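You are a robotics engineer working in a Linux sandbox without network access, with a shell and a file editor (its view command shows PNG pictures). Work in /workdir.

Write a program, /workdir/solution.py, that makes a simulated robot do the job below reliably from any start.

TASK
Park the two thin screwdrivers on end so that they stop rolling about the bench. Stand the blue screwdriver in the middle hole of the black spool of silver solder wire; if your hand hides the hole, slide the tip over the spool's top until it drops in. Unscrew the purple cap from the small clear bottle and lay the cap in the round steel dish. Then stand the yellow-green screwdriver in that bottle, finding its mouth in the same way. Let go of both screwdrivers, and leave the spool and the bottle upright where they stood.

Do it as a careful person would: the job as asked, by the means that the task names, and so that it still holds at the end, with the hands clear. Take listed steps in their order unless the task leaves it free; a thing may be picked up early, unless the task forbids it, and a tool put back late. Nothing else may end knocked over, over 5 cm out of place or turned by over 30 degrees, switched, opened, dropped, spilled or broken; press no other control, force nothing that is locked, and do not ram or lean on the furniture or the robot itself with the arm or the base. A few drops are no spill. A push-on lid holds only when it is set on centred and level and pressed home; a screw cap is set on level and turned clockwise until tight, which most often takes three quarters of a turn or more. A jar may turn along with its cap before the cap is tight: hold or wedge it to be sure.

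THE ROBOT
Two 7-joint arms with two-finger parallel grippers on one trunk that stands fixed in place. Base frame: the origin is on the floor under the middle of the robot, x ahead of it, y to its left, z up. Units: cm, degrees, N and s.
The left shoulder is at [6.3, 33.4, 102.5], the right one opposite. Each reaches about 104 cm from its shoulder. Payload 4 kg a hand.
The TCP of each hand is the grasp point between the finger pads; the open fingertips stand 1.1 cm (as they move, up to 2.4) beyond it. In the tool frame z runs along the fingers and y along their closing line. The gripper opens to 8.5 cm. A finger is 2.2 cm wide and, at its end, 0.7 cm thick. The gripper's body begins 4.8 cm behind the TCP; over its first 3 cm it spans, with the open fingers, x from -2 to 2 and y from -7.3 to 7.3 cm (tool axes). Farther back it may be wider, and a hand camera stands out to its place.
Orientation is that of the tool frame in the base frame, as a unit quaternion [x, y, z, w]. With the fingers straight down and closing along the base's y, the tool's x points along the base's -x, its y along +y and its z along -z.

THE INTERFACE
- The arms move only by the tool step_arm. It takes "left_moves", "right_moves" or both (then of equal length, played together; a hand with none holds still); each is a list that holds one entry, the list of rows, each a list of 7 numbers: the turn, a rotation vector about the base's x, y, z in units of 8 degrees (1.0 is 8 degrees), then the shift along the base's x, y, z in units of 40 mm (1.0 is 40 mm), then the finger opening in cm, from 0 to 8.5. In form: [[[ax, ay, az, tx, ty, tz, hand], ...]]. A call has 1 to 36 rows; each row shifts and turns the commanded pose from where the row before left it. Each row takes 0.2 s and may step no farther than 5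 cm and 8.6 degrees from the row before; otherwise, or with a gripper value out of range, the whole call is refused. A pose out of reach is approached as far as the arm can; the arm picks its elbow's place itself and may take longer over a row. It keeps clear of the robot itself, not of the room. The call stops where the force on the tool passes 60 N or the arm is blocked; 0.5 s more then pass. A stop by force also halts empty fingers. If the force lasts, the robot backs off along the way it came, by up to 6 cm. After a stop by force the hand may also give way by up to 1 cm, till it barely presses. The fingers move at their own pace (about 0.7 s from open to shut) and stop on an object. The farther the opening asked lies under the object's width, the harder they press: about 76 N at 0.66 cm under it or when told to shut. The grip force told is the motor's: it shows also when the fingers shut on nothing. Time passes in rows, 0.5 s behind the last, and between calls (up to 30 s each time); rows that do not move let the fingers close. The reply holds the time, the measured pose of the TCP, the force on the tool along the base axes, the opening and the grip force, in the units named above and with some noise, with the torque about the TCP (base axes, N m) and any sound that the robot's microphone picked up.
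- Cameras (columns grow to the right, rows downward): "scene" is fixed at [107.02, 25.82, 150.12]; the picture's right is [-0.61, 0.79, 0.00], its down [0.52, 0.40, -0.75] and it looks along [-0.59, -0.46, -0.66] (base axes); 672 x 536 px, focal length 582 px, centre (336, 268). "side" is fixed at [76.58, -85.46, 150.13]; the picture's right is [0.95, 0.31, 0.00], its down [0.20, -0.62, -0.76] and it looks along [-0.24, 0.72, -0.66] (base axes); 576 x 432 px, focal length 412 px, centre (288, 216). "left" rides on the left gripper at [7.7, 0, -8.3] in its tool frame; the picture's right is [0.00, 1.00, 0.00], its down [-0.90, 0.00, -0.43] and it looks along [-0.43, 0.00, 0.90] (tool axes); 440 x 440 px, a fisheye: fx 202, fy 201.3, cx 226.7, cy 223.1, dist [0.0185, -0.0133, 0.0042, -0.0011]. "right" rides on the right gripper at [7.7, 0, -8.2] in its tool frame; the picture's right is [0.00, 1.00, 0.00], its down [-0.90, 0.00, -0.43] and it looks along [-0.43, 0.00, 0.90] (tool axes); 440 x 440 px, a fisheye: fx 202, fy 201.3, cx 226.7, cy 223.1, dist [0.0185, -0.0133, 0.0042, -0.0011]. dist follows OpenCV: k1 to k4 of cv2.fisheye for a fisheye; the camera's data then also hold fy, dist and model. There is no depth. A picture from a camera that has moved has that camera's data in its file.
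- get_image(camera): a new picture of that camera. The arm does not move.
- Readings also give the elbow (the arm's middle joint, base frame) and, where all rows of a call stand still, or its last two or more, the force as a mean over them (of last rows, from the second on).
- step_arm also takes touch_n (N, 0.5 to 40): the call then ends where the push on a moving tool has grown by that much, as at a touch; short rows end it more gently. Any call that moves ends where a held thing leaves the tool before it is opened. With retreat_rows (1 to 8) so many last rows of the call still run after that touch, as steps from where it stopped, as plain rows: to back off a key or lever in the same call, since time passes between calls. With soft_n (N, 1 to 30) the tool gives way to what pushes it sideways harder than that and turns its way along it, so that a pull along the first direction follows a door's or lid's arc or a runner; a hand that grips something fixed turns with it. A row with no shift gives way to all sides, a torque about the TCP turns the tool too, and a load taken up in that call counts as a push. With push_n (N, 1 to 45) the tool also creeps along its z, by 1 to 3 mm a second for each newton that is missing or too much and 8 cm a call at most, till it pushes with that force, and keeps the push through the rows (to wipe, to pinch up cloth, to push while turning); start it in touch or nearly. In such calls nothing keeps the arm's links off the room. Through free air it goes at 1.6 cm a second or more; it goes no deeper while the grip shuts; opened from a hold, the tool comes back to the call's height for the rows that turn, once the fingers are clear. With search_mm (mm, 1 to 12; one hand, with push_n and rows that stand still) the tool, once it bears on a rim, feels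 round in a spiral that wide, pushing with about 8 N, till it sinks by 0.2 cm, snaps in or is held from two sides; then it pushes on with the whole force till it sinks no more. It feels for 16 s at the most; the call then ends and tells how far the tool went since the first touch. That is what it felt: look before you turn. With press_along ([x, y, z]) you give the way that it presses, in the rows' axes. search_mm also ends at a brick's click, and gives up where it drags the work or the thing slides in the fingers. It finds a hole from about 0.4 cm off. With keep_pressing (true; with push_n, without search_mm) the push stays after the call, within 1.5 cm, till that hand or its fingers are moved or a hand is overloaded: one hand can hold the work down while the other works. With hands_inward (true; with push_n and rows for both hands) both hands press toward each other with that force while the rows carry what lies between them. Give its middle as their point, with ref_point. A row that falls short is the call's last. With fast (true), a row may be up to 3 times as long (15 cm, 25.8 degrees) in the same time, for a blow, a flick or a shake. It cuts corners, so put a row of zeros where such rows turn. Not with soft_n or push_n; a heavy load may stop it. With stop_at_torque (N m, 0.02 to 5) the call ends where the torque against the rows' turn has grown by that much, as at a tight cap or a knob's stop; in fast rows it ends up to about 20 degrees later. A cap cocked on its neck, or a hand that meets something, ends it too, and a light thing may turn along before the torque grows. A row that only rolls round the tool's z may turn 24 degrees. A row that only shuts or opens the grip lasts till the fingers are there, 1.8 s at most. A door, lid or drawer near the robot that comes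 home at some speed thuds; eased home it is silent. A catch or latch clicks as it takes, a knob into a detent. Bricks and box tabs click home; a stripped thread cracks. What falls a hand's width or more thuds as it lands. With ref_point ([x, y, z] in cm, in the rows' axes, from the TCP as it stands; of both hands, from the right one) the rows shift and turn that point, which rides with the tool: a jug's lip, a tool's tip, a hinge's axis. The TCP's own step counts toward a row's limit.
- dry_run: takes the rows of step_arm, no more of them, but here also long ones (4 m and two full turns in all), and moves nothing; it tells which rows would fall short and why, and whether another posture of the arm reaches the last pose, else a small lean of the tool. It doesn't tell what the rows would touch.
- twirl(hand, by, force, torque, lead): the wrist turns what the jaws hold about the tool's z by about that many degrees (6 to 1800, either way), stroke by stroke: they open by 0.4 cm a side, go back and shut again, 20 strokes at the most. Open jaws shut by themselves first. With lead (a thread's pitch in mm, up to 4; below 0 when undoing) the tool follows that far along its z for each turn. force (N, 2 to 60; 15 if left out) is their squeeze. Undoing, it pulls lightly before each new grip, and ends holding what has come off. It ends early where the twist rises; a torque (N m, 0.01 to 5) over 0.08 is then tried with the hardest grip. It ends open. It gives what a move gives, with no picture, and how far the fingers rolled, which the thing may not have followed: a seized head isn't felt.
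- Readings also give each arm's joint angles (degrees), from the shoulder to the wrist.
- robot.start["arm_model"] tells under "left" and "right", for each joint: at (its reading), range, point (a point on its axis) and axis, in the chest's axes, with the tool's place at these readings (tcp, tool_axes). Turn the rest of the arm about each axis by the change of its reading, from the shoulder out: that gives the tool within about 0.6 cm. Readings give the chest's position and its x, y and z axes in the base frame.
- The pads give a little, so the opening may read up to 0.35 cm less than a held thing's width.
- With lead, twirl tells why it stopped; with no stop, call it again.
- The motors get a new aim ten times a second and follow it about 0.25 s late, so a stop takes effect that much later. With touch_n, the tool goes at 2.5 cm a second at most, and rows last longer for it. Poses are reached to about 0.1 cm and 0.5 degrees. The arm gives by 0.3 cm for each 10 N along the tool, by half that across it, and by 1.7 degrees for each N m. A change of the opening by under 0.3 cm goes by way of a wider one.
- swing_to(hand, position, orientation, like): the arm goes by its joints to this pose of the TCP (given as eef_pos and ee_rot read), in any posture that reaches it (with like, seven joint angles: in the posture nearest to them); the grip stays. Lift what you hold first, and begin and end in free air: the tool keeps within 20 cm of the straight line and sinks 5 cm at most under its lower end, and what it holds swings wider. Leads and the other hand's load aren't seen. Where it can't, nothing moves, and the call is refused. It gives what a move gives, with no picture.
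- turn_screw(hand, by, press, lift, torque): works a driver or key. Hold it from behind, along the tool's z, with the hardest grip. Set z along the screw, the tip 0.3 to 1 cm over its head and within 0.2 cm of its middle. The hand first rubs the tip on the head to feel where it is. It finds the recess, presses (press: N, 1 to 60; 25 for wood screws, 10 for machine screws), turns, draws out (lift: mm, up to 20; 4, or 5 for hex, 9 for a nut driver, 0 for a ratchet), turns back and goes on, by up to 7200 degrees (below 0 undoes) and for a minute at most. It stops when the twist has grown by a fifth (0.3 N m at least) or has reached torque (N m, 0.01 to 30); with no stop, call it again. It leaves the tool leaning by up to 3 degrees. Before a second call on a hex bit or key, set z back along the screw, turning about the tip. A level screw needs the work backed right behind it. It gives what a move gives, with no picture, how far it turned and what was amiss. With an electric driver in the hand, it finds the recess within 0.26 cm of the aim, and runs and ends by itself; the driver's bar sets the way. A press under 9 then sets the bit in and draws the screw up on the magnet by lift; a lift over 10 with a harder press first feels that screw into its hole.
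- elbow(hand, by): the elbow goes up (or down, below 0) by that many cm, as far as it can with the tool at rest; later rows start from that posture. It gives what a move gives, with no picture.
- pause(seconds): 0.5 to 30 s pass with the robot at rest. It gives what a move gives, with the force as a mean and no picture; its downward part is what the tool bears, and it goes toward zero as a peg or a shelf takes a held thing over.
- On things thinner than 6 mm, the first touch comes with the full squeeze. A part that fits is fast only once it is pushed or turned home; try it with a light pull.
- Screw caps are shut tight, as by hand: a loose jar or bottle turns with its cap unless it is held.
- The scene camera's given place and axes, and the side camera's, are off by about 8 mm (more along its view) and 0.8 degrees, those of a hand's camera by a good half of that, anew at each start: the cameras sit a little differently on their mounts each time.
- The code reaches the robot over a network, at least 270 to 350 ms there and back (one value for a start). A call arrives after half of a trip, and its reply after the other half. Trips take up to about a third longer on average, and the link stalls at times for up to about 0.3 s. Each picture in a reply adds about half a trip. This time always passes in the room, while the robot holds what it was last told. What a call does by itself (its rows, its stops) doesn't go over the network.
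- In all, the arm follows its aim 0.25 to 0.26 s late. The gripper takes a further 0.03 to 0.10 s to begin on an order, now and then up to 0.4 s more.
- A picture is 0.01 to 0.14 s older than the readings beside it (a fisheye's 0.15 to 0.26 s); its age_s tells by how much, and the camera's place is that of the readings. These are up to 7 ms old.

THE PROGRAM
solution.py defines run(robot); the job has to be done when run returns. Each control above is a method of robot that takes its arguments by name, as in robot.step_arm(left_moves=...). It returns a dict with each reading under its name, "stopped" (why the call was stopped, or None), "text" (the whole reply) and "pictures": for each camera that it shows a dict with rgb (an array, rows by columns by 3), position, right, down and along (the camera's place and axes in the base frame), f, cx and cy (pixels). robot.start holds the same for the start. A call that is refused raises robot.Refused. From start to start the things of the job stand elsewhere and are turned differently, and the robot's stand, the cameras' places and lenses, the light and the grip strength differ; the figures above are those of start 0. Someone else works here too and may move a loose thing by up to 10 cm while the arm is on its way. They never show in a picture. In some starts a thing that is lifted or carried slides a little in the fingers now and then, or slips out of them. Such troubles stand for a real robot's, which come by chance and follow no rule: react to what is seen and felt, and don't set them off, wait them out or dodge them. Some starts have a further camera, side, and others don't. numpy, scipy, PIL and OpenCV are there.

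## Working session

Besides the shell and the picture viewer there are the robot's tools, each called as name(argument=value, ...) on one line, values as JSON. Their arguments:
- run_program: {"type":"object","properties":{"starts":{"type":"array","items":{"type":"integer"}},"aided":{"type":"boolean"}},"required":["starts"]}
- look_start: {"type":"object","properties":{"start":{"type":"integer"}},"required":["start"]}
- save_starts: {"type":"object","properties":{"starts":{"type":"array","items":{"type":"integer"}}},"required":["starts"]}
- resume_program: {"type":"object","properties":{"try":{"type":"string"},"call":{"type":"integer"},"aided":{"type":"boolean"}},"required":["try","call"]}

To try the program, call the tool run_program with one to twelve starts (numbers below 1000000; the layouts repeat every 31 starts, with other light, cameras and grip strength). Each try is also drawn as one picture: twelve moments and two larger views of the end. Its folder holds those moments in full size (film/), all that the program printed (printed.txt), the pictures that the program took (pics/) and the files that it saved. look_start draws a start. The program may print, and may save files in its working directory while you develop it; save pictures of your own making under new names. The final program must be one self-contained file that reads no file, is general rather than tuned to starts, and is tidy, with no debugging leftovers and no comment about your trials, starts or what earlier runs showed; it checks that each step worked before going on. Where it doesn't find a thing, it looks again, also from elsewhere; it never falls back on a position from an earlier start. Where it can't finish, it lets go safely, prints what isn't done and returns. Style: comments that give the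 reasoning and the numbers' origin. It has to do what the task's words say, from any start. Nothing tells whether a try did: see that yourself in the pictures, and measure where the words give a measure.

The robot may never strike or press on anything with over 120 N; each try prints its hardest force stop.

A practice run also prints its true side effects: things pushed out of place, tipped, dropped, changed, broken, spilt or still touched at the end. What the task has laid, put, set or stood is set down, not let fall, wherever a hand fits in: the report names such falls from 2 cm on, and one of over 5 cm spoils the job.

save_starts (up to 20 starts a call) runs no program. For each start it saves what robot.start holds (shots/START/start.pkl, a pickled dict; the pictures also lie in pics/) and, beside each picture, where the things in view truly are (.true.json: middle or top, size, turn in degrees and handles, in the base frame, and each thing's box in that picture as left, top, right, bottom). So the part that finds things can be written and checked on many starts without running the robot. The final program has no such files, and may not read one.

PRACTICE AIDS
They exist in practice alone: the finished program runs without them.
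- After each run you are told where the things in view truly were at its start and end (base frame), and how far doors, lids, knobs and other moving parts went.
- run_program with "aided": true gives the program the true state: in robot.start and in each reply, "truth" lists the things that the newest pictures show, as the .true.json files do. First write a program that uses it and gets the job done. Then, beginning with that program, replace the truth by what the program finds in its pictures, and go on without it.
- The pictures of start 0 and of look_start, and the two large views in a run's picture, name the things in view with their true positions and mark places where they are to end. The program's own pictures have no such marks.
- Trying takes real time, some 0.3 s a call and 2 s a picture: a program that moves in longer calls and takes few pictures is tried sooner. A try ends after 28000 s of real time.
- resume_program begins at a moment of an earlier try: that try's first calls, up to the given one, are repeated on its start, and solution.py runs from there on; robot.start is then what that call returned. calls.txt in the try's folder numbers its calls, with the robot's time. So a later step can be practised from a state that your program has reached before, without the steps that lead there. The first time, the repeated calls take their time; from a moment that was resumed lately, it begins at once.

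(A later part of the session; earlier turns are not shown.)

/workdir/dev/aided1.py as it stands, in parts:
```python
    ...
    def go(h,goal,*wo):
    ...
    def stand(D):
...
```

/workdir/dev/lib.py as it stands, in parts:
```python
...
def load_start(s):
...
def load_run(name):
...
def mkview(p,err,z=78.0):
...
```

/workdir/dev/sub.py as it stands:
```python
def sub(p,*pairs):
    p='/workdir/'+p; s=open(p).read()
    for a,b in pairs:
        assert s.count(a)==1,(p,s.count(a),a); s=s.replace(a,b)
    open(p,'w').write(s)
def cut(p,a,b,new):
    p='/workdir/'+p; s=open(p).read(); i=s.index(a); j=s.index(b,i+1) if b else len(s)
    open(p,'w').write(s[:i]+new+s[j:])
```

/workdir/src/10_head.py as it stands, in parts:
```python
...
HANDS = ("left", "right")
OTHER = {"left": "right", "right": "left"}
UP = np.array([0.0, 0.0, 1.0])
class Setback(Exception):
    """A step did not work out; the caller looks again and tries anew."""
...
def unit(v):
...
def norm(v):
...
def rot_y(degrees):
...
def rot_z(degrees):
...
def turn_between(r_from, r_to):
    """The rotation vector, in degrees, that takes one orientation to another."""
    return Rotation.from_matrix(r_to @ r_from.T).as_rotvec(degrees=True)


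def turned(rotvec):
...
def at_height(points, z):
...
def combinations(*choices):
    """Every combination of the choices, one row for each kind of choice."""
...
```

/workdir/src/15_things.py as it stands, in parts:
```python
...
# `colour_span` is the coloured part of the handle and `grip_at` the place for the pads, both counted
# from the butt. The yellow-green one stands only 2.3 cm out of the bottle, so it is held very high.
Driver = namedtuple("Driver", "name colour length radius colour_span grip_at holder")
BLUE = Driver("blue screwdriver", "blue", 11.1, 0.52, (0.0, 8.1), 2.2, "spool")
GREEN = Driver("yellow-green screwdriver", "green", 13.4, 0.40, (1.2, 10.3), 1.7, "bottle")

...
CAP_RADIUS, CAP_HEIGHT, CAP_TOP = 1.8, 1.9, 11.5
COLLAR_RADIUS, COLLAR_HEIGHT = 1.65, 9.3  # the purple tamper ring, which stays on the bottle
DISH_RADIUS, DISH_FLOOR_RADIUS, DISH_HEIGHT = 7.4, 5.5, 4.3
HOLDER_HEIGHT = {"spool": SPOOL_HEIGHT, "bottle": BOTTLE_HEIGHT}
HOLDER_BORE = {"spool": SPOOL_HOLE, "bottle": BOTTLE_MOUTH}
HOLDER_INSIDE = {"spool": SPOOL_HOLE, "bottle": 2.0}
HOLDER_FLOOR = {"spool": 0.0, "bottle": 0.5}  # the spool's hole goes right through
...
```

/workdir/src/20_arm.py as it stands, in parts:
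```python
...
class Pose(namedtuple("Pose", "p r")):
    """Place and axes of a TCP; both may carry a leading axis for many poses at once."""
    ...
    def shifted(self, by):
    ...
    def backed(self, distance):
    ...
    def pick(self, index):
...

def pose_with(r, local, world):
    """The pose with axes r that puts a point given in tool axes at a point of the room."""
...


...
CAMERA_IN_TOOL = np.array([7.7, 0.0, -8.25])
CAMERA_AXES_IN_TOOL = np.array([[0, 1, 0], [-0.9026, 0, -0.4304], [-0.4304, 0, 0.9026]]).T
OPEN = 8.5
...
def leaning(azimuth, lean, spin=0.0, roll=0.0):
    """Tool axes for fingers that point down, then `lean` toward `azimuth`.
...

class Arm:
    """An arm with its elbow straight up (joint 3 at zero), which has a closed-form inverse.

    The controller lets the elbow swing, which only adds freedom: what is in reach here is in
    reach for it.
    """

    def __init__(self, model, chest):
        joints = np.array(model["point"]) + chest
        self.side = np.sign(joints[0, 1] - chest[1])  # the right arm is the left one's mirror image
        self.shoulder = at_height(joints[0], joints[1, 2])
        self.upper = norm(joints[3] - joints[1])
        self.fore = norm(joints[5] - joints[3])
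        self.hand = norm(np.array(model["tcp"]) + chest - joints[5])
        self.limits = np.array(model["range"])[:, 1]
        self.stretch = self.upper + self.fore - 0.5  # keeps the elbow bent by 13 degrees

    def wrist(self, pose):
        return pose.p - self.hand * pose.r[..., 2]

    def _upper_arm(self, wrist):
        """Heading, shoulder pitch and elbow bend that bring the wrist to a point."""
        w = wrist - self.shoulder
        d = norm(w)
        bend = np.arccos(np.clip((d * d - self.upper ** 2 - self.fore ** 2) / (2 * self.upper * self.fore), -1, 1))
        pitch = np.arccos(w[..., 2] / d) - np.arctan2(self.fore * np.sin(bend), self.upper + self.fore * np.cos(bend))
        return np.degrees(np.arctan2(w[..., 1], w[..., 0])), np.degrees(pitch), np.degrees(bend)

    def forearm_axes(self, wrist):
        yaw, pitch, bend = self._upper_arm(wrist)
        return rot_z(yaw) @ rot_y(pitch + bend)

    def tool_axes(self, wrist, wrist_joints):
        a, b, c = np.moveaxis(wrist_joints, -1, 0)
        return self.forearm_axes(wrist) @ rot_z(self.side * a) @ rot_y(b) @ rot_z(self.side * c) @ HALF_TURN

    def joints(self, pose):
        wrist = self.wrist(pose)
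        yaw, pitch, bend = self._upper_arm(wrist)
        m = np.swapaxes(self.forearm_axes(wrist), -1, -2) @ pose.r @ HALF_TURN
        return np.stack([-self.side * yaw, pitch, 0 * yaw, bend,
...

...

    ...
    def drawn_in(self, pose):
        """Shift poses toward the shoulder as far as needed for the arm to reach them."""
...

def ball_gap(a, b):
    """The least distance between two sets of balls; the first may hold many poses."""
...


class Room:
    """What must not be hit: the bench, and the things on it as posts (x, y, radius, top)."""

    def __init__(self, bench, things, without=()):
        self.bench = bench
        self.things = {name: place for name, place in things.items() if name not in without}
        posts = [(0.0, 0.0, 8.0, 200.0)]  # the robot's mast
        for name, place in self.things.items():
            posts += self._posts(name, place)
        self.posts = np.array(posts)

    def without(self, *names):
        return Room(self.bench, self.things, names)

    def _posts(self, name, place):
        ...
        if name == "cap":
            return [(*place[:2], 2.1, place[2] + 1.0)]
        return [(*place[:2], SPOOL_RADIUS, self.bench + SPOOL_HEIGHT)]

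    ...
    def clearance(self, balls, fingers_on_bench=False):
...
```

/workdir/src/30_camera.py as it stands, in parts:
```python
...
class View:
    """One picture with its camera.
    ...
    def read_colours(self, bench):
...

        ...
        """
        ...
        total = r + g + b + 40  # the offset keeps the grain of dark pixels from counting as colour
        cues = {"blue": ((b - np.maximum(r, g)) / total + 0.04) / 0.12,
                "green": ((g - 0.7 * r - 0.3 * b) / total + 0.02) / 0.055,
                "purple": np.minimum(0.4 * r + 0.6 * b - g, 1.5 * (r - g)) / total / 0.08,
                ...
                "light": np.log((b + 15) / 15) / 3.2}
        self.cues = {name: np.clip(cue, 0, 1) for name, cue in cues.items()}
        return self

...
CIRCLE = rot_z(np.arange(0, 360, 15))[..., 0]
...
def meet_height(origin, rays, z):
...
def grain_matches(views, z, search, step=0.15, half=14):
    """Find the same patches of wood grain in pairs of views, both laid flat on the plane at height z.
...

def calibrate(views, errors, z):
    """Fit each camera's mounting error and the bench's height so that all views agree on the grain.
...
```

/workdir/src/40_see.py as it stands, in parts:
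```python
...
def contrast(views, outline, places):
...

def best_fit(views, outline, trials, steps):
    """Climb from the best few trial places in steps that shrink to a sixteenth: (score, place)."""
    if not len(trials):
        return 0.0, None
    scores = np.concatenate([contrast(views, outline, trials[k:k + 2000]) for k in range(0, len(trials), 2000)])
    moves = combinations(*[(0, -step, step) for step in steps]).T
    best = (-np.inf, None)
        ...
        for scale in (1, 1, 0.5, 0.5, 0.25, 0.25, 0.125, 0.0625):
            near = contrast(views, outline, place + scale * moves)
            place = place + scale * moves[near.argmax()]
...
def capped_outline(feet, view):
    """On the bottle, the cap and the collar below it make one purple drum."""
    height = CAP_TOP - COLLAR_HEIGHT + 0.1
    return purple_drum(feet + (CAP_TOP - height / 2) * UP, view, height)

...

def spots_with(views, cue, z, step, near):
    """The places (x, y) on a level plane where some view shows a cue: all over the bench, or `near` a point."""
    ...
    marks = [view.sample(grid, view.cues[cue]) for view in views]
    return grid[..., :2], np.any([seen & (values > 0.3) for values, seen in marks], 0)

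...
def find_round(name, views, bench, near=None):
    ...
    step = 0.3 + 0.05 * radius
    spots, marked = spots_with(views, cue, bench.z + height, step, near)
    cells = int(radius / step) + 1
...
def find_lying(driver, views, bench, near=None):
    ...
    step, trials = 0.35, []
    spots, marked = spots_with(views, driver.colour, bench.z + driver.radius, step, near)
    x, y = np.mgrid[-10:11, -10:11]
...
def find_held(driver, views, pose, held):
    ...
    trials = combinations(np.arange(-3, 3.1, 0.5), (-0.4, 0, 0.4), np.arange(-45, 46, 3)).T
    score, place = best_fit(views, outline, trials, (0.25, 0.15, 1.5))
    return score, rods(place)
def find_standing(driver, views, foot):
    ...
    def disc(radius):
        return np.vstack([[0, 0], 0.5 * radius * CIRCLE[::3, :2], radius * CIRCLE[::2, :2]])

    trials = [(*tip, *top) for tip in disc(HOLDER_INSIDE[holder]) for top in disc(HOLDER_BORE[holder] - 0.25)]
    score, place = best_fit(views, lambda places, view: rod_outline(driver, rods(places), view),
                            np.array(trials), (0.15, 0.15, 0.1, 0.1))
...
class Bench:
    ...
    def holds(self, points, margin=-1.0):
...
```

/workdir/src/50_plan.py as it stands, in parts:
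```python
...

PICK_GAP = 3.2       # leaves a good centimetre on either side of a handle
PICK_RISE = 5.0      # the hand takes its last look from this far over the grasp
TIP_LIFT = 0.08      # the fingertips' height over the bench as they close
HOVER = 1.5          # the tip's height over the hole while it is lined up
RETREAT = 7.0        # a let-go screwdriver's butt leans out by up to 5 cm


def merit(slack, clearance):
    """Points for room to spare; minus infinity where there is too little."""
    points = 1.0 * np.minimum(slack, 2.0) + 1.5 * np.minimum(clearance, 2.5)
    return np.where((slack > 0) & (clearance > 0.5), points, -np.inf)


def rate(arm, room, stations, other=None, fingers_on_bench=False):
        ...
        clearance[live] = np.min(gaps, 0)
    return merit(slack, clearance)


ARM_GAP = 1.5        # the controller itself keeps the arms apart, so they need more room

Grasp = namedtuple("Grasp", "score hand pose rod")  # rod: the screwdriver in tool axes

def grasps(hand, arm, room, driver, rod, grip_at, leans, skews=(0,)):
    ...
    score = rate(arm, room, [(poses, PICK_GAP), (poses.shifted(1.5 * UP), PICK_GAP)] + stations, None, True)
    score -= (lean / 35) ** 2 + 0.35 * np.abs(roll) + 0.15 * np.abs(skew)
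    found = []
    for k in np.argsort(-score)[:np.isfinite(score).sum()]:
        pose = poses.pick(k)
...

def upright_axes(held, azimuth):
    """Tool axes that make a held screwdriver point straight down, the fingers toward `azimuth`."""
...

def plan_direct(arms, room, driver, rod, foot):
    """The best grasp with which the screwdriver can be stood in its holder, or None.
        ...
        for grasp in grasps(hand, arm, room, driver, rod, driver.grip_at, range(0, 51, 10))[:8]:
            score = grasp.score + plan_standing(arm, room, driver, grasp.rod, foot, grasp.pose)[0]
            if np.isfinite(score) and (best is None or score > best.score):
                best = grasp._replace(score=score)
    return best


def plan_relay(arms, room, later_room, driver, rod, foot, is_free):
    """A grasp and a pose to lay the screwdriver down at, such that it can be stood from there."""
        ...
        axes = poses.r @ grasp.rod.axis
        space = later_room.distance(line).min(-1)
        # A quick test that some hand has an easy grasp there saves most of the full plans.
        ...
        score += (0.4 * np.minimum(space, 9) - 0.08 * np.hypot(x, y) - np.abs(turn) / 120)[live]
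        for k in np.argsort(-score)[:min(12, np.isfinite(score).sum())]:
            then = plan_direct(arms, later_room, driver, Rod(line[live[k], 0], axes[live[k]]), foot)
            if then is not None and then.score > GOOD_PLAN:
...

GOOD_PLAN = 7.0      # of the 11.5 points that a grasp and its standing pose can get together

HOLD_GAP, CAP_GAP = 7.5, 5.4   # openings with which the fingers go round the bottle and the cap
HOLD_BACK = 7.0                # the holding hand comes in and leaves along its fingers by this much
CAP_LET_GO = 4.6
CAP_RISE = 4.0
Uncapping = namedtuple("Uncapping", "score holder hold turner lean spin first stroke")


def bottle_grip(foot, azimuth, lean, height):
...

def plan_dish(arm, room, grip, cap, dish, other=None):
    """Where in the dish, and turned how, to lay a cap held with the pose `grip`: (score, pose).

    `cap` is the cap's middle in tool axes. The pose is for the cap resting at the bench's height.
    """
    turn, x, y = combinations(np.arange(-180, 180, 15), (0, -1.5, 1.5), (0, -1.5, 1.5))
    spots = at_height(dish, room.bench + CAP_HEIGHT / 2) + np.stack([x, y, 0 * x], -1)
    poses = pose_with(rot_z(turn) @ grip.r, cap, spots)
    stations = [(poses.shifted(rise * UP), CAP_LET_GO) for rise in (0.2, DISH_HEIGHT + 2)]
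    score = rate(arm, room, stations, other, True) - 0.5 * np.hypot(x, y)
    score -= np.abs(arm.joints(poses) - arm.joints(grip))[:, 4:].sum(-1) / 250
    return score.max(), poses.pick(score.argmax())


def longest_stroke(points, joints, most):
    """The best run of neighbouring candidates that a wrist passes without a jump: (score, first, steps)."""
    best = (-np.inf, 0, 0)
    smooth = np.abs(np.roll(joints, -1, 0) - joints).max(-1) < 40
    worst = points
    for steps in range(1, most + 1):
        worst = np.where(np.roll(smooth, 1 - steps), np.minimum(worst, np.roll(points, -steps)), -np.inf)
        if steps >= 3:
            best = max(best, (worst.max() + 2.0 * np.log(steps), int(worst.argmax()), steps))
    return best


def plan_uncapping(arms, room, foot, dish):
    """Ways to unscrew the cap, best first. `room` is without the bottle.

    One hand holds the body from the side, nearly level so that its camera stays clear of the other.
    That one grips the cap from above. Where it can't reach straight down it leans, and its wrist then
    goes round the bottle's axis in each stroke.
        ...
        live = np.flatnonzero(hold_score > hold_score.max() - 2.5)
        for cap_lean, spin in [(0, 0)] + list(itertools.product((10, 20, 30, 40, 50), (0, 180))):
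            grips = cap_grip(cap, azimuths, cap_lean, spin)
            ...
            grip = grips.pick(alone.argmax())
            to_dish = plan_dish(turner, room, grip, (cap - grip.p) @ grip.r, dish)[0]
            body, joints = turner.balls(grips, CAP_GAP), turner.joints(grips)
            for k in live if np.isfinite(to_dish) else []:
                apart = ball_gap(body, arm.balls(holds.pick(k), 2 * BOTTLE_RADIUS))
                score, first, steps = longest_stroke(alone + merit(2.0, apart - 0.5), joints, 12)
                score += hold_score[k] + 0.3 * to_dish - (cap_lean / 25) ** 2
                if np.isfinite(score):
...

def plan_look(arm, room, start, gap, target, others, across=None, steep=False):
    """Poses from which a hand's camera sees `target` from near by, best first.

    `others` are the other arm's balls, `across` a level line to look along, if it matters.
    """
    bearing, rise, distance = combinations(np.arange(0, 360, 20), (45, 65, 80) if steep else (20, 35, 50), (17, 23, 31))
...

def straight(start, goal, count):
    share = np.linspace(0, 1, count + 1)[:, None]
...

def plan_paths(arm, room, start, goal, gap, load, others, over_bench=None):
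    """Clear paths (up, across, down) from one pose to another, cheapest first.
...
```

View /workdir/pics/a.png

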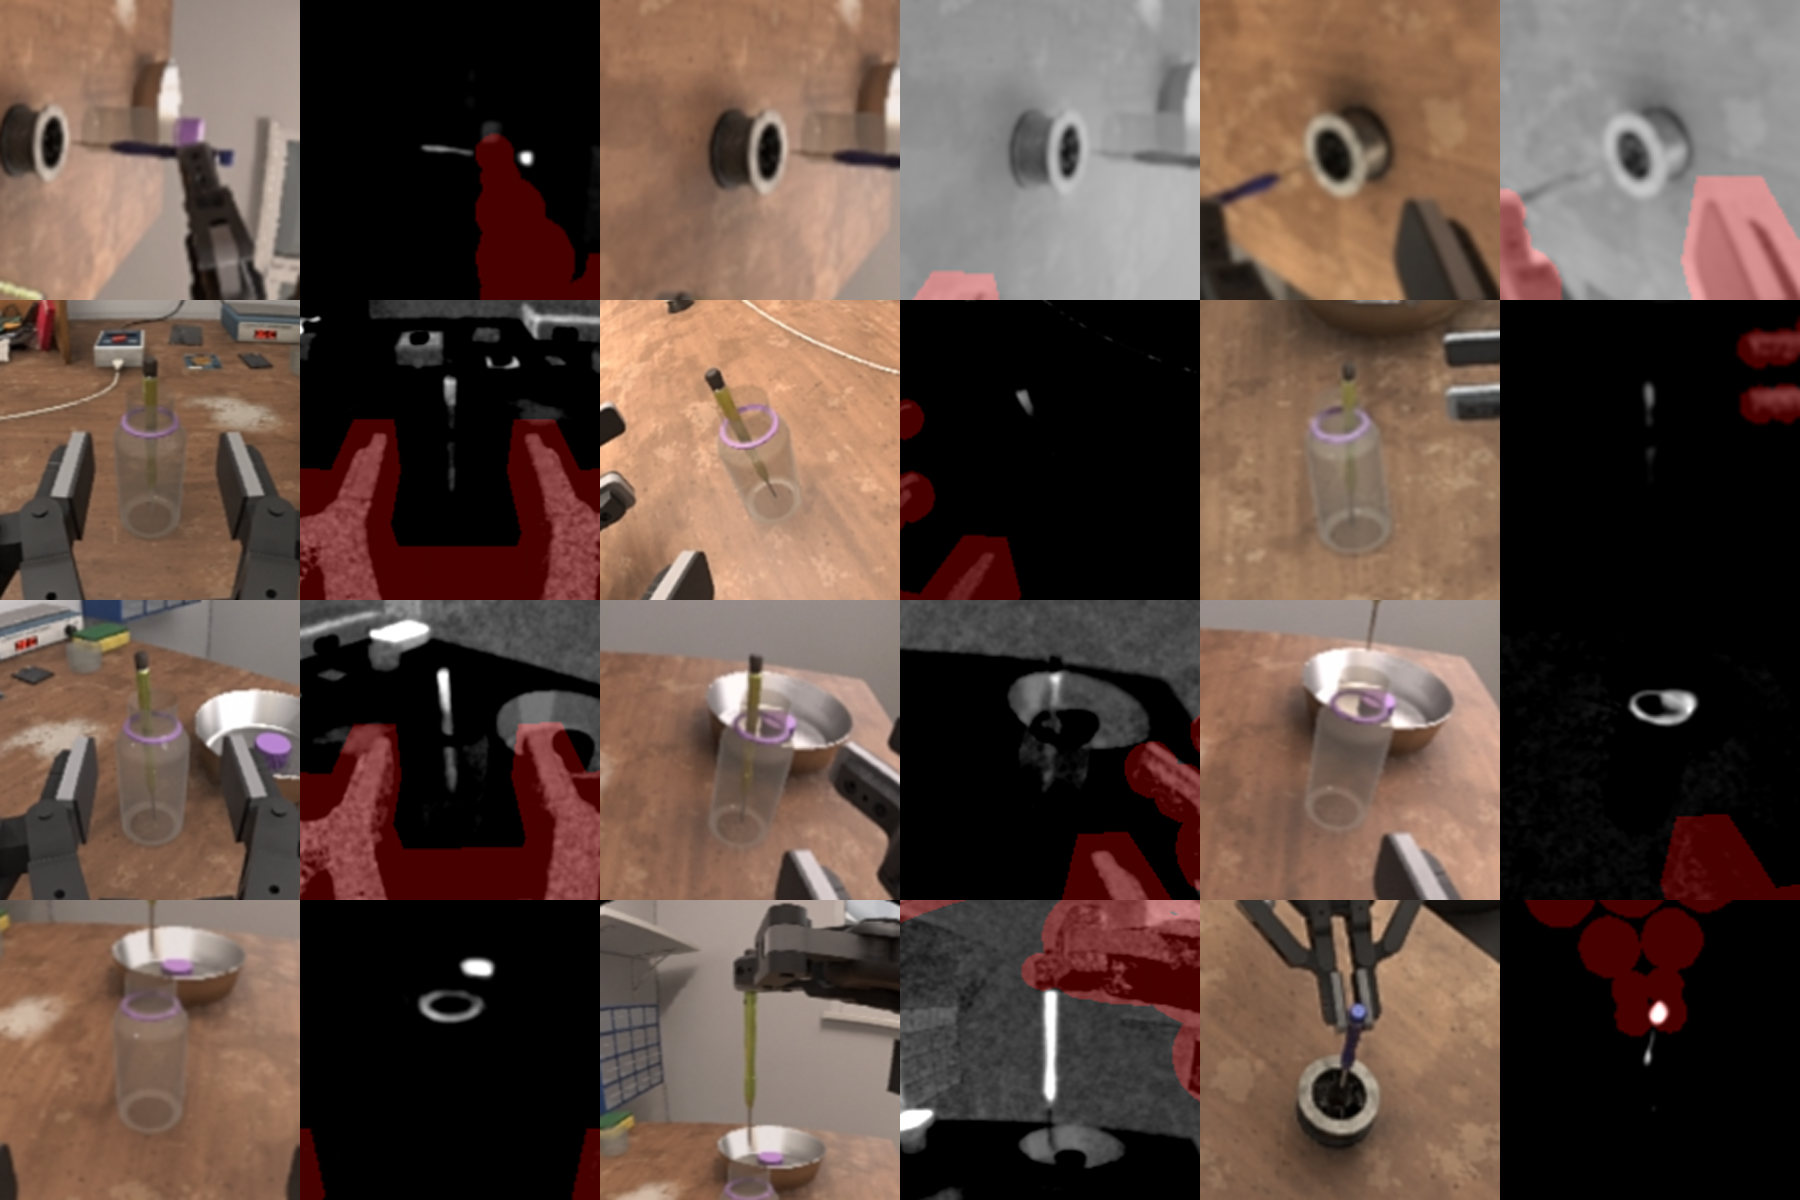

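```bash
cd /workdir && python3 - <<'E'
exec(open('dev/sub.py').read())
sub('src/15_things.py',('1.65, 9.3 ','1.65, 9.1 '),('(1.2, 10.3), 1.7','(1.2, 10.3), 1.6'),('only 2.3 cm out','only 2.7 cm out'))
sub('src/30_camera.py',('''((b - np.maximum(r, g)) / total + 0.04) / 0.12,''','''np.interp((b - np.maximum(r, g)) / total, (-0.17, -0.02, 0.06), (0, 0.35, 1)),'''),
 ('''((g - 0.7 * r - 0.3 * b) / total + 0.02) / 0.055,''','''((g - (r + b) / 2) / total + 0.017) / 0.06,'''),
 ('np.clip(cue, 0, 1) for','np.clip(cue, 0, 1).astype(np.float32) for'),
 ('''def calibrate(views, errors, z):''','''def rough_height(views):
    """The bench's height to about 2 cm: of the usual heights, the one at which most of the grain matches."""
    return float(max(np.arange(64, 93, 2), key=lambda z: len(grain_matches(views, z, 2.5)[0])))


def calibrate(views, errors, z):'''))
sub('src/40_see.py',('''    height = CAP_TOP - COLLAR_HEIGHT + 0.1
''','''    height = CAP_TOP - COLLAR_HEIGHT
'''),('def spots_with(views, cue, z, step, near):','def spots_with(views, cue, least, z, step, near):'),('(values > 0.3)','(values > least)'),
 ('spots_with(views, cue, bench.z','spots_with(views, cue, 0.3, bench.z'),('spots_with(views, driver.colour, bench.z','spots_with(views, driver.colour, 0.42, bench.z'),
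 ('''def best_fit(views, outline, trials, steps):
    """Climb from the best few trial places in steps that shrink to a sixteenth: (score, place)."""
    if not len(trials):
        return 0.0, None
    scores = np.concatenate([contrast(views, outline, trials[k:k + 2000]) for k in range(0, len(trials), 2000)])
''','''def best_fit(views, outline, trials, steps, pull=0.0):
    """Climb from the best few trial places in steps that shrink to a sixteenth: (score, place).

    `pull` is the cost of each step away from zero; it settles what the views leave open.
    """
    def score(places):
        return contrast(views, outline, places) - pull * norm(places / steps)

    if not len(trials):
        return 0.0, None
    scores = np.concatenate([score(trials[k:k + 2000]) for k in range(0, len(trials), 2000)])
'''),('near = contrast(views, outline, place + scale * moves)','near = score(place + scale * moves)'),
 ('(0.25, 0.15, 1.5))','(0.25, 0.15, 1.5), pull=0.004)'),
 ('''    trials = [(*tip, *top) for tip in disc(HOLDER_INSIDE[holder]) for top in disc(HOLDER_BORE[holder] - 0.25)]
''','''    trials = [(*tip, *top) for tip in disc(HOLDER_INSIDE[holder]) for top in disc(HOLDER_BORE[holder])]
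'''),('radius * CIRCLE[::2, :2]])','radius * CIRCLE[:, :2]])'))

# ---- arm
cut('src/20_arm.py','class Arm:','    def wrist(self','''class Arm:
    """An arm's geometry.

    Reach is judged with the elbow straight up (joint 3 at zero), which has a closed-form inverse.
    The controller lets the elbow swing, which adds freedom; `elbows` tells where it takes it.
    """

    def __init__(self, model, chest):
        self.model = model
        joints = self.joint_points = np.array([*model["point"], model["tcp"]]) + chest
        self.side = np.sign(joints[0, 1] - chest[1])  # the right arm is the left one's mirror image
        self.shoulder = at_height(joints[0], joints[1, 2])
        self.upper, self.fore, self.hand = norm(joints[3::2] - joints[1:-1:2])
        self.limits = np.array(model["range"])[:, 1]
        self.stretch = self.upper + self.fore - 0.5  # keeps the elbow bent by 13 degrees

    def chain(self, angles):
        """The joints' points (with the TCP last), their axes and the tool's axes at these joint angles."""
        own_axes = unit(self.model["axis"])
        turn, points, axes = np.eye(3), [self.joint_points[0]], []
        for axis, link, own_turn in zip(own_axes, np.diff(self.joint_points, axis=0),
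                                        turned(own_axes * (angles - self.model["at"])[:, None])):
            axes.append(turn @ axis)
            turn = turn @ own_turn
            points.append(points[-1] + turn @ link)
        return np.array(points), np.array(axes), turn @ np.array(self.model["tool_axes"]).T

    def elbows(self, angles, path):
        """The elbow's way as the tool follows a path with the least turning of the joints."""
        elbows = []
        points, axes, tool = self.chain(angles)
        for p, r in zip(*path):
            # Metres and radians weigh the same; a little damping gets it through stretched postures.
            jacobian = np.vstack([np.cross(axes, points[-1] - points[:-1]).T / 100, axes.T])
            miss = np.append((p - points[-1]) / 100, np.radians(turn_between(tool, r)))
            angles = angles + np.degrees(jacobian.T @ np.linalg.solve(jacobian @ jacobian.T + 1e-4 * np.eye(6), miss))
            points, axes, tool = self.chain(angles)
            elbows.append(points[3])
        return np.array(elbows)

''')
sub('src/20_arm.py',('''def pose_with(r, local, world):''','''def joined(poses):
    """One path from single poses and paths."""
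    return Pose(np.concatenate([pose.p.reshape(-1, 3) for pose in poses]),
                np.concatenate([pose.r.reshape(-1, 3, 3) for pose in poses]))


def paced(path, step, turn):
    """The same path in even steps of at most `step` cm and `turn` degrees."""
    turns = turn_between(path.r[:-1], path.r[1:])
    shifts = np.diff(path.p, axis=0)
    effort = np.append(0, np.cumsum(np.maximum(norm(shifts) / step, norm(turns) / turn) + 1e-6))
    at = np.interp(np.linspace(0, effort[-1], int(np.ceil(effort[-1])) + 1), effort, np.arange(len(effort)))
    leg = np.minimum(at.astype(int), len(turns) - 1)
    share = (at - leg)[:, None]
    return Pose(path.p[leg] + share * shifts[leg], turned(share * turns[leg]) @ path.r[leg])


def pose_with(r, local, world):'''),
('''def ball_gap(a, b):''','''def pooled(ball_sets):
    return tuple(np.concatenate(part) for part in zip(*ball_sets))


def ball_gap(a, b):'''),
('''    """What must not be hit: the bench, and the things on it as posts (x, y, radius, top)."""

    def __init__(self, bench, things, without=()):
        self.bench = bench
        self.things = {name: place for name, place in things.items() if name not in without}
''','''    """What must not be hit: the bench, and the things on it as posts (x, y, radius, top).

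    `whim` is how many points the planners may take off at random, so that a retry goes another way.
    """

    def __init__(self, bench, things, whim=0.0):
        self.bench, self.things, self.whim = bench, dict(things), whim
'''),('''        return Room(self.bench, self.things, names)
''','''        return Room(self.bench, {name: place for name, place in self.things.items() if name not in names}, self.whim)
'''),('''            return [(*place[:2], 2.1, place[2] + 1.0)]''','''            return [(*place[:2], 2.1, self.bench + 2 * CAP_RADIUS)]  # it may lie on its side'''))
sub('src/10_head.py',('r_to @ r_from.T','r_to @ np.swapaxes(r_from, -1, -2)'))

# ---- plans
cut('src/50_plan.py','PICK_GAP = ','def merit','''PICK_GAP = 3.2       # leaves a good centimetre on either side of a handle
PICK_RISE = 5.0      # the hand takes its last look from this far over the grasp
TIP_LIFT = 0.08      # the fingertips' height over the bench as they close
HOVER = 2.5          # the tip's height over the hole while it is lined up; allows for a slide in the fingers
RETREAT = 7.0        # a let-go screwdriver's butt leans out by up to 5 cm
LET_GO_GAP = 5.0
ARM_GAP = 1.5        # room between the arms on top of that to things: the balls cover them only roughly
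GOOD_PLAN = 7.0      # of the 11.5 points that a grasp and its standing pose can get together
CHANCE = np.random.default_rng(0)


''')
sub('src/50_plan.py',('''    return merit(slack, clearance)


ARM_GAP = 1.5        # the controller itself keeps the arms apart, so they need more room

''','''    return merit(slack, clearance) - room.whim * CHANCE.random(len(slack))


'''),('''GOOD_PLAN = 7.0      # of the 11.5 points that a grasp and its standing pose can get together

HOLD_GAP''','HOLD_GAP'),('score -= (lean / 35) ** 2 +','score -= ((lean - 12) / 35) ** 2 +'),
('''            score = grasp.score + plan_standing(arm, room, driver, grasp.rod, foot, grasp.pose)[0]
            if np.isfinite(score) and (best is None or score > best.score):
                best = grasp._replace(score=score)
''','''            stances = plan_standing(arm, room, driver, grasp.rod, foot, grasp.pose)
            if stances and (best is None or grasp.score + stances[0].score > best.score):
                best = grasp._replace(score=grasp.score + stances[0].score)
'''),('def plan_relay(arms, room, later_room, driver','def plan_relay(arms, room, driver'),('later_room.distance','room.distance'),('plan_direct(arms, later_room,','plan_direct(arms, room,'),
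('''    for k in np.argsort(-score)[:np.isfinite(score).sum()]:''','''    for k in ranked(score):'''),
('''np.argsort(-score)[:min(12, np.isfinite(score).sum())]''','ranked(score)[:12]'),
('''def merit(slack''','''def ranked(scores):
    """The indices of the possible candidates, best first."""
    return np.argsort(-scores)[:np.isfinite(scores).sum()]


def merit(slack'''))
cut('src/50_plan.py','def upright_axes','def plan_direct','''Stance = namedtuple("Stance", "score azimuth tilt")


def standing_pose(driver, held, foot, stance, height):
    """The pose that aims a held screwdriver down its holder's hole, with the tip `height` over the bench.

    The fingers point toward the stance's azimuth; its tilt raises or lowers the wrist.
    """
    down = unit(held.axis)
    forward = unit(UP - down * down[2])
    r = rot_z(stance.azimuth) @ rot_y(stance.tilt) @ np.array([forward, np.cross(forward, down), -down])
    waist = HOLDER_HEIGHT[driver.holder] - 0.5
    return pose_with(r, held.butt + driver.length * down, meet_height(foot + waist * UP, r @ down, foot[2] + height))


def standing_poses(driver, held, foot, stance):
    """The hand's stations: over the hole, down in it, and drawn back after letting go."""
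    hover, down = (standing_pose(driver, held, foot, stance, height)
                   for height in (HOLDER_HEIGHT[driver.holder] + HOVER, HOLDER_FLOOR[driver.holder]))
    return hover, down, down.backed(RETREAT)


def plan_standing(arm, room, driver, held, foot, start):
    """Stances for lowering a held screwdriver into its holder, best first.

    Both holders have room for a screwdriver that is 8 degrees off upright.
    """
    azimuth, tilt = combinations(np.arange(-180, 180, 10), (0, -4, 4, -8, 8))
    hover, down, away = standing_poses(driver, held, foot, Stance(0, azimuth, tilt))
    score = rate(arm, room.without(driver.holder), [(hover, 1.0), (down, LET_GO_GAP), (away, LET_GO_GAP)])
    score -= np.abs(arm.joints(hover) - arm.joints(start))[:, 4:].sum(-1) / 250 + 0.3 * np.abs(tilt)
    return [Stance(score[k], azimuth[k], tilt[k]) for k in ranked(score)]


''')
cut('src/50_plan.py','def plan_dish','def longest_stroke','''def plan_dish(arm, room, grip, cap, dish, other=None):
    """Where in the dish, and turned how, to lay a cap held with the pose `grip`: (score, pose), best first.

    `cap` is the cap's middle in tool axes. The poses are for the cap resting at the bench's height.
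    """
    turn, x, y = combinations(np.arange(-180, 180, 15), (0, -1.5, 1.5), (0, -1.5, 1.5))
    spots = at_height(dish, room.bench + CAP_HEIGHT / 2) + np.stack([x, y, 0 * x], -1)
    poses = pose_with(rot_z(turn) @ grip.r, cap, spots)
    stations = [(poses.shifted(rise * UP), CAP_LET_GO) for rise in (0.2, OVER_DISH)]
    score = rate(arm, room, stations, other, True) - 0.5 * np.hypot(x, y)
    score -= np.abs(arm.joints(poses) - arm.joints(grip))[:, 4:].sum(-1) / 250
    return [(score[k], poses.pick(k)) for k in ranked(score)]


def plan_cap_pick(arms, room, foot, dish):
    """The best grasp of a loose cap with which it can be laid in the dish, or None."""
    best = None
    middle = foot + CAP_HEIGHT / 2 * UP
    for (hand, arm), (lean, spin) in itertools.product(arms.items(), CAP_LEANS):
        grips = cap_grip(middle, np.arange(-180.0, 180.0, 15.0), lean, spin)
        stations = [(grips, CAP_GAP), (arm.drawn_in(grips.shifted(PICK_RISE * UP)), CAP_GAP)]
        scores = rate(arm, room, stations, None, True) - (lean / 25) ** 2 - np.abs(arm.joints(grips)[:, 6]) / 250
        for k in ranked(scores)[:1]:
            grip = grips.pick(k)
            for score, _ in plan_dish(arm, room, grip, (middle - grip.p) @ grip.r, dish)[:1]:
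                if best is None or scores[k] + score > best.score:
                    best = Grasp(scores[k] + score, hand, grip, None)
    return best


''')
sub('src/50_plan.py',('CAP_RISE = 4.0\n','CAP_RISE = 4.0\nOVER_DISH = DISH_HEIGHT + 2.2\nCAP_LEANS = [(0, 0), *itertools.product((10, 20, 30, 40, 50), (0, 180))]  # lean and spin of a hand on the cap\n'),
('''[(0, 0)] + list(itertools.product((10, 20, 30, 40, 50), (0, 180))):''','CAP_LEANS:'),
('(cap - grip.p) @ grip.r, dish)[0]','(cap - grip.p) @ grip.r, dish)'),('if np.isfinite(to_dish) else','if to_dish else'),('0.3 * to_dish -','0.3 * to_dish[0][0] -'))
cut('src/50_plan.py','def plan_look','def straight','''def plan_look(arm, room, start, targets, others, across=None):
    """Poses from which an open hand's camera sees all `targets` from near by, best first.

    `others` are the other arm's balls, `across` a level line to look along, if it matters.
    From 35 degrees up, the known height of a thing tells its distance to 0.2 cm.
    """
    bearing, rise, distance = combinations(np.arange(0, 360, 20), (25, 35, 45, 55), (22, 28, 35, 45))
    sight = (rot_z(bearing) @ rot_y(rise))[..., 0]
    eyes = np.mean(targets, 0) - sight * distance[:, None]
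    rays = np.concatenate([target + (eyes - target)[:, None] * np.linspace(0.25, 1, 10)[:, None] for target in targets], 1)
    open_view = np.minimum(room.distance(rays).min(-1), ball_gap((rays, np.zeros(rays.shape[1])), others[0]))
    view_score = np.minimum(open_view, 2.0) - 0.15 * distance - 0.08 * np.abs(rise - 42)
    if across is not None:
        view_score += 8 * np.minimum(np.abs(sight @ across), 0.6)
    axes = leaning(*combinations(np.arange(0, 360, 20), (10, 35, 55, 75), np.arange(0, 360, 90)))
    # The fingers fill the picture's lower third, so aim for 14 degrees over its middle.
    centred = sight @ (axes @ (CAMERA_AXES_IN_TOOL @ [0, -0.24, 0.97])).T
    i, j = np.nonzero((centred > np.cos(np.radians(18))) & (open_view > 0.5)[:, None])
    poses = pose_with(axes[j], CAMERA_IN_TOOL, eyes[i])
    score = view_score[i] + 20 * centred[i, j] - np.abs(arm.joints(poses) - arm.joints(start)).sum(-1) / 200
    live = ranked(np.where(arm.slack(poses) > 0, score, -np.inf))[:600]
    poses = poses.pick(live)
    # Nothing is gained by looking from a tight spot: keep 4 cm more from the things and the other arm.
    centres, radii = pooled(others)
    score = score[live] + rate(arm, room, [(poses, OPEN)], (centres, radii + 4.0))
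    score += merit(2.0, room.clearance(arm.balls(poses, OPEN)) - 4.0)
    return [poses.pick(k) for k in ranked(score)]


''')
sub('src/50_plan.py',('''    `others` are the other arm's balls, `across` a level line to look along, if it matters.
''','''    `others` lists the other arm's balls, as it stands and as it is going to stand.
    `across` is a level line to look along, if it matters.
'''))
cut('src/50_plan.py','def plan_paths',None,'''def keeps_clear(clearance, wanted):
    """Whether a path has the wanted clearance; near its ends it may be as tight as they are."""
    index = np.arange(len(clearance))
    ramps = [np.maximum(end + 0.25 * steps - 0.8, min(end, 0.6) - 0.2)
             for end, steps in ((clearance[0], index), (clearance[-1], index[::-1]))]
    return clearance[-1] > 0.3 and (clearance >= np.minimum(np.minimum(*ramps), wanted)).all()


def plan_paths(arm, angles, room, start, goal, then, gap, load, others, bench):
    """Clear paths (up, across, down) from one pose to another, cheapest first.

    The poses in `then` are to follow, and must be clear of the other arm as well.
    With a load, low paths that stay over the bench are preferred: it is the least far to fall.
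    """
    paths = []
    onward = paced(joined([goal, goal, *then]), 3.0, 15.0)
    for rise in (0, 3, 6, 10, 14, 19, 25, 32):
        cruise = min(start.p[2], goal.p[2]) + rise
        lifted, lowering = (arm.drawn_in(end.shifted(max(cruise - end.p[2], 0) * UP)) for end in (start, goal))
        for across in crossings(arm, lifted, lowering):
            path = paced(joined([start, arm.drawn_in(across), goal]), 2.0, 5.0)
            slack, steps = arm.slack(path), np.abs(np.diff(arm.joints(path), axis=0))
            if slack.min() < min(slack[0], slack[-1], 0) - 0.3 or steps.max() > 40:
                continue
            whole, count = joined([path, onward]), len(slack)
            body = arm.balls(whole, gap, load, arm.elbows(angles, whole))
            apart = ball_gap(body, others)
            if apart[count:].min() > 0.5 and keeps_clear(apart[:count], 4.5) and keeps_clear(room.clearance(body)[:count], 2.5):
                cost = norm(np.diff(path.p, axis=0)).sum() + 0.1 * steps.sum()
                if load is not None:
                    cost += path.p[:, 2].max() + 5 * (~bench.holds(path.points(load[:, :3]).mean(-2), 3.0)).sum()
                paths.append((cost, path))
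        if len(paths) >= 4:
            break
    return [path for _, path in sorted(paths, key=lambda entry: entry[0])]
''')
E
cat > src/60_body.py <<'E'


# -------------------------------------------------------------------------------- moving the robot

class Body:
    """The robot's controls, with poses in place of rows."""

    def __init__(self, robot):
        self.robot = robot
        self.state = robot.start
        chest = np.array(robot.start["chest position"], float)
        self.arms = {hand: Arm(robot.start["arm_model"][hand], chest) for hand in HANDS}
        self.opening = {hand: OPEN for hand in HANDS}
        self.load = {hand: None for hand in HANDS}  # what a hand carries, as balls in tool axes
        self.fixed_cameras = [name for name in robot.start["pictures"] if name not in HANDS]
        self.camera_errors = {}

    def pose(self, hand):
        return Pose(np.array(self.state[hand + "_eef_pos"], float),
                    Rotation.from_quat(self.state[hand + "_ee_rot"]).as_matrix())

    def gap(self, hand):
        return float(np.clip(self.state[hand + "_finger_gap"], 0, OPEN))

    def balls(self, hand, pose=None):
        """The arm's balls as it stands, or with its hand at a pose close by."""
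        return self.arms[hand].balls(self.pose(hand) if pose is None else pose, self.gap(hand), None,
                                     np.array(self.state[hand + "_elbow"], float))

    def balls_with_load(self, hand):
        load = self.load[hand]
        carried = [] if load is None else [(self.pose(hand).points(load[:, :3]), load[:, 3])]
        return pooled([self.balls(hand), *carried])

    def view(self, camera):
        picture = self.robot.get_image(camera=camera)["pictures"][camera]
        return View(camera, picture, self.camera_errors, self.gap(camera) if camera in HANDS else OPEN,
                    pooled([self.balls(hand) for hand in HANDS if hand != camera]))

    def rows(self, hand, path):
        """A row counts turns in units of 8 degrees and shifts in units of 4 cm."""
        return np.column_stack([turn_between(path.r[:-1], path.r[1:]) / 8, np.diff(path.p, axis=0) / 4,
                                np.full(len(path.p) - 1, self.opening[hand])]).tolist()

    def note(self, state):
        """Take in new readings. Even the thinnest handle keeps the fingers 0.45 cm apart."""
        self.state = state
        for hand in HANDS:
            if self.load[hand] is not None and self.gap(hand) < 0.25:
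                self.load[hand] = None
                raise Setback(f"the {hand} hand has lost what it held")

    def play(self, hand, rows, **options):
        """Run rows; returns why they were stopped, or None."""
        for first in range(0, len(rows), 36):
            try:
                self.note(self.robot.step_arm(**{hand + "_moves": [rows[first:first + 36]]}, **options))
            except self.robot.Refused as refusal:
                raise Setback(f"a move was refused: {refusal}") from None
            if self.state["stopped"] or any(hand in key and "out of reach" in key for key in self.state):
                break
        return self.state["stopped"]

    def is_at(self, hand, goal, tolerance=0.7):
        now = self.pose(hand)
        return norm(goal.p - now.p) < tolerance and norm(turn_between(now.r, goal.r)) < 5 * tolerance

    def follow(self, hand, path, step=3.0, turn=7.5, touch=None):
        """Move along a path or straight to a pose, by `step` cm and `turn` degrees a row at most.

        With `touch` (N) the move ends where something is met, and tells whether it was.
        """
        path = paced(joined([self.pose(hand), path]), step, turn)
        stopped = self.play(hand, self.rows(hand, path), **({} if touch is None else {"touch_n": touch}))
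        if stopped and touch is not None:
            return True
        if stopped or not self.is_at(hand, path.pick(-1)):
            raise Setback(f"the {hand} hand did not get to its pose: {stopped or 'out of reach'}")
        return False

    def shift(self, hand, by, step=1.0, touch=None):
        return self.follow(hand, self.arms[hand].drawn_in(self.pose(hand).shifted(by)), step, touch=touch)

    def creep(self, hand, goal):
        """Move slowly among the things, ready to stop at a push well over the 0.6 N of noise."""
        start = self.pose(hand)
        if self.follow(hand, goal, 0.5, touch=4.0):
            self.follow(hand, start, 0.7)
            raise Setback(f"the {hand} hand met something on its way")

    def grip(self, hand, opening):
        """Set the opening and wait for the fingers; returns the gap they end at."""
        self.opening[hand] = float(np.clip(opening, 0, OPEN))
        if opening > self.gap(hand):
            self.load[hand] = None
        self.play(hand, [[0.0] * 6 + [self.opening[hand]]])
        return self.gap(hand)

    def wait(self, seconds):
        self.note(self.robot.pause(seconds=seconds))

    def force(self, hand):
        """The force on the tool as a mean over a second, good to 0.3 N."""
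        self.wait(1.0)
        return np.array(self.state[hand + "_mean force"], float)

    def can_follow(self, hand, path, then):
        """Ask the controller, with the path thinned out to the rows that a call may have."""
        thinned = path.pick(np.unique(np.linspace(0, len(path.p) - 1, 36 - len(then)).round().astype(int)))
        try:
            return "short" not in self.robot.dry_run(**{hand + "_moves": [self.rows(hand, joined([thinned, *then]))]})["text"]
        except self.robot.Refused:
            return False

    def travel(self, hand, goal, room, bench=None, then=()):
        """Go by a clear path to a pose from which the poses in `then` can follow. Tells whether it went."""
        paths = plan_paths(self.arms[hand], np.array(self.state[hand + "_joint angles"], float), room,
                           self.pose(hand), goal, then, max(self.gap(hand), self.opening[hand]),
                           self.load[hand], self.balls_with_load(OTHER[hand]), bench)
        for path in paths:
            if self.can_follow(hand, path, then):
                self.follow(hand, path, *((3.5, 8.0) if self.load[hand] is None else (2.0, 6.0)))
                return True
        return False

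    def swing(self, hand, goal):
        """Go to a pose in free air by the joints, ending with the elbow up. Tells whether it went."""
        try:
            self.note(self.robot.swing_to(hand=hand, position=goal.p.tolist(),
                                          orientation=Rotation.from_matrix(goal.r).as_quat().tolist(),
                                          like=self.arms[hand].joints(goal).tolist()))
        except self.robot.Refused:
            return False
        return self.is_at(hand, goal, 1.5)

    def park_pose(self, hand):
        """High in front of the shoulder, with the camera on this half of the bench and no joint near an end."""
        arm = self.arms[hand]
        return Pose(arm.shoulder + [53, -3 * arm.side, 4], leaning(-10 * arm.side, 30))

    def aside_pose(self, hand):
        """Drawn back and swung outward, to leave the whole bench to the other arm."""
        arm = self.arms[hand]
        return Pose(arm.shoulder + [40, 26 * arm.side, 12], leaning(10 * arm.side, 30))

    def survey_poses(self, hand, z):
        """Poses at height z that show the bench to the camera from three very different sides."""
        arm = self.arms[hand]
        return [arm.drawn_in(Pose(at_height(arm.shoulder + [x, y * arm.side, 0], z),
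                                  leaning(azimuth * arm.side, lean, spin * arm.side)))
                for x, y, azimuth, lean, spin in ((58, -20, -55, 40, 0), (56, -8, 0, 0, -150), (58, 0, 50, 45, 0))]
E
python3 dev/seetest2.py 6.1 6.3 6.4 6.5 6.7 | sed -E 's/\| (prehold|precap|capoff|overdish|laid)[^|]*//g'; python3 - <<'E'
exec(open('/workdir/dev/lib.py').read())
for n in ['4.0','6.1','6.2','6.3','6.4','6.5','6.7']:
    f,P=load_run(n); V=[mkview(P[i],{}) for i in (0,4,8)]; t=time.time(); print([len(grain_matches(V,z,2.5)[0]) for z in np.arange(64,93,2)],round(time.time()-t,1))
for s in range(20):
    d,T=load_start(s); print(np.round(d['left_eef_pos']).astype(int).tolist(),np.round(d['right_eef_pos']).astype(int).tolist(),end='; ')
a=ARMS['left']; print(a.joints(Pose(a.shoulder+[53,-3,4],leaning(-10,30))),a.joints(Pose(a.shoulder+[40,26,12],leaning(10,30))))
E
```

```text
6.1 park 0.54 e0.26 | park 0.82 e0.30 | prepick 0.85 e-0.17,0.03 a0.0 | held1 0.29 e[-0.02  0.02  0.25] a0.1/91 | held2 0.69 e[-0.03  0.02  0.25] a0.1/91 | hover/spoo 0.48 e0.19 | hover/spoo 0.58 e0.04 | stood 0.25 e2.73 a11/121 | stood 0.53 e1.06 a22/121 | stood/spoo 0.38 e0.03 | ly 0.16 | open/open 0.89 e0.09 | prepick 0.79 e-0.00,0.04 a0.9 | held1 0.51 e[-0.    0.09 -0.29] a2.2/90 | held2 0.82 e[ 0.01  0.08 -0.17] a0.0/90 | hover/open 0.43 e0.10 | hover/open 0.47 e0.11
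6.3 park 0.65 e0.12 | park 0.75 e0.23 | prepick 0.84 e0.10,-0.09 a0.1 | held1 0.52 e[0.06 0.   0.3 ] a0.1/91 | held2 0.57 e[-0.01 -0.12  0.82] a1.0/91 | hover/spoo 0.80 e0.06 | hover/spoo 0.82 e0.02 | stood 0.51 e0.14 a21/111 | stood 0.73 e0.47 a30/111 | stood/spoo 0.76 e0.07 | ly 0.31 | open/open 0.96 e0.02 | prepick 0.77 e0.01,0.01 a0.5 | held1 0.81 e[ 0.09  0.1  -0.31] a0.0/90 | held2 0.74 e[-0.04  0.1  -0.16] a0.5/90 | hover/open 0.87 e0.11 | hover/open 0.77 e0.08 | stood 0.45 e0.14 a6/95 | stood 0.44 e0.10 a6/95 | stood/open 0.67 e0.06 | ly 0.27
6.4 park 0.66 e0.27 | park 0.79 e0.46 | prepick 0.73 e-0.20,-0.13 a0.2 | held1 0.73 e[ 0.    0.1  -0.09] a1.2/91 | held2 0.60 e[ 0.03 -0.1   0.55] a0.3/91 | hover/spoo 0.76 e0.12 | hover/spoo 0.73 e0.06 | stood 0.50 e0.22 a23/113 | stood 0.69 e0.20 a28/113 | stood/spoo 0.69 e0.02 | ly 0.45 | open/open 0.91 e0.07 | prepick 0.57 e-0.35,-0.12 a0.4 | held1 0.51 e[ 0.03  0.07 -0.35] a0.7/91 | held2 0.54 e[0.02 0.07 0.21] a1.8/91 | hover/open 0.47 e0.16 | hover/open 0.64 e0.15 | stood 0.47 e0.13 a6/87 | stood 0.34 e0.41 a6/87 | stood/open 0.57 e0.08 | ly 0.16
6.5 park 0.75 e0.22 | park 0.85 e0.41 | prepick 0.87 e-0.17,0.01 a0.3 | held1 0.71 e[-0.02  0.04  0.1 ] a0.7/91 | held2 0.01 e[-0.08  0.21 -0.03] a2.4/91 | hover/spoo 0.78 e0.06 | hover/spoo 0.76 e0.05 | stood 0.72 e0.09 a24/66 | stood 0.03 e3.25 a17/66 | stood/spoo 0.76 e0.05 | ly 0.50
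6.7 park 0.66 e0.20 | park 0.77 e0.30 | prepick 0.87 e-0.02,-0.07 a0.9 | held1 0.53 e[0.01 0.01 0.36] a1.2/91 | held2 0.60 e[-0.43 -0.51  3.31] a18.9/91 | hover/spoo 0.50 e0.06 | hover/spoo 0.58 e0.07 | stood 0.40 e3.18 a6/122 | stood 0.43 e0.58 a23/122 | stood/spoo 0.45 e0.04 | ly 0.34 | open/open 0.91 e0.03 | prepick 0.70 e-0.39,-0.26 a0.9
[3, 0, 0, 2, 4, 72, 155, 149, 8, 3, 3, 0, 2, 3, 0] 2.1
[5, 3, 7, 6, 7, 3, 117, 136, 82, 23, 3, 4, 1, 0, 0] 2.0
[48, 56, 63, 76, 87, 86, 86, 126, 102, 89, 85, 72, 52, 39, 31] 1.9
[7, 16, 28, 46, 74, 81, 152, 95, 5, 1, 2, 2, 1, 0, 1] 2.0
[0, 0, 1, 2, 3, 16, 127, 125, 56, 3, 3, 0, 0, 0, 0] 1.9
[2, 0, 8, 32, 73, 119, 159, 263, 122, 2, 0, 0, 0, 1, 0] 2.0
[1, 2, 1, 3, 3, 6, 83, 219, 115, 110, 43, 10, 6, 3, 2] 2.1
[37, 9, 117] [39, -25, 118]; [37, 6, 118] [36, -29, 120]; [44, 12, 113] [38, -26, 116]; [36, 11, 119] [33, -17, 117]; [54, 5, 108] [31, -22, 121]; [44, 14, 111] [41, -21, 115]; [36, 10, 118] [39, -24, 113]; [35, 15, 116] [35, -13, 115]; [37, 8, 116] [34, -31, 118]; [44, 12, 112] [40, -22, 115]; [45, 9, 112] [32, -19, 119]; [54, 6, 108] [33, -32, 120]; [37, 49, 116] [37, -27, 114]; [46, 6, 115] [40, -23, 114]; [37, 9, 119] [37, -27, 117]; [46, 4, 115] [37, -27, 120]; [36, 10, 117] [40, -23, 111]; [36, 10, 116] [29, -60, 115]; [36, 11, 117] [41, -20, 111]; [42, 20, 112] [42, -18, 115]; [ 0.47 11.13 -0.   98.35 -7.23 41.1  13.73] [-43.28   3.72   0.    92.09 -18.51  59.76  39.18]
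```

```bash
cd /workdir && python3 dev/crop.py pics/a.png 3 6.1:16:b:blue 6.1:21:b:blue 6.1:22:b:blue 6.7:16:b:blue 6.7:21:b:blue 6.7:22:b:blue; python3 - <<'E'
exec(open('/workdir/dev/lib.py').read())
for n in ['6.1','6.7','6.3','6.4','6.5']:
    f,P=load_run(n); print(n,P[21]['truth']['solder spool']['centre'],P[21]['truth']['solder spool']['yaw'],[(i,P[i]['truth']['blue screwdriver']['centre'],P[i]['truth']['blue screwdriver']['tilt']) for i in (20,21,22,len(P)-1)])
E
```

```text
6.1 [82.2, -10.6, 79.4] 6.0 [(20, [80.2, -9.2, 83.3], 121), (21, [80.2, -9.2, 83.3], 121), (22, [80.2, -9.2, 83.3], 121), (51, [80.2, -9.2, 83.3], 121)]
6.7 [67.8, 28.9, 79.4] -71.0 [(20, [66.2, 26.8, 83.4], 122), (21, [66.2, 26.8, 83.4], 122), (22, [66.2, 26.8, 83.4], 122), (42, [66.2, 26.8, 83.4], 122)]
6.3 [81.8, 28.6, 79.4] 100.0 [(20, [80.8, 27.4, 83.1], 111), (21, [80.8, 27.4, 83.1], 111), (22, [80.8, 27.4, 83.1], 111), (53, [80.8, 27.4, 83.1], 111)]
6.4 [62.6, -1.5, 79.4] 49.0 [(20, [62.7, -3.1, 83.1], 113), (21, [62.7, -3.1, 83.1], 113), (22, [62.7, -3.1, 83.1], 113), (52, [62.7, -3.1, 83.1], 113)]
6.5 [74.8, -10.5, 79.4] -11.0 [(20, [75.6, -11.8, 83.1], 66), (21, [75.6, -11.8, 83.1], 66), (22, [75.6, -11.8, 83.1], 66), (24, [75.6, -11.8, 83.1], 66)]
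```

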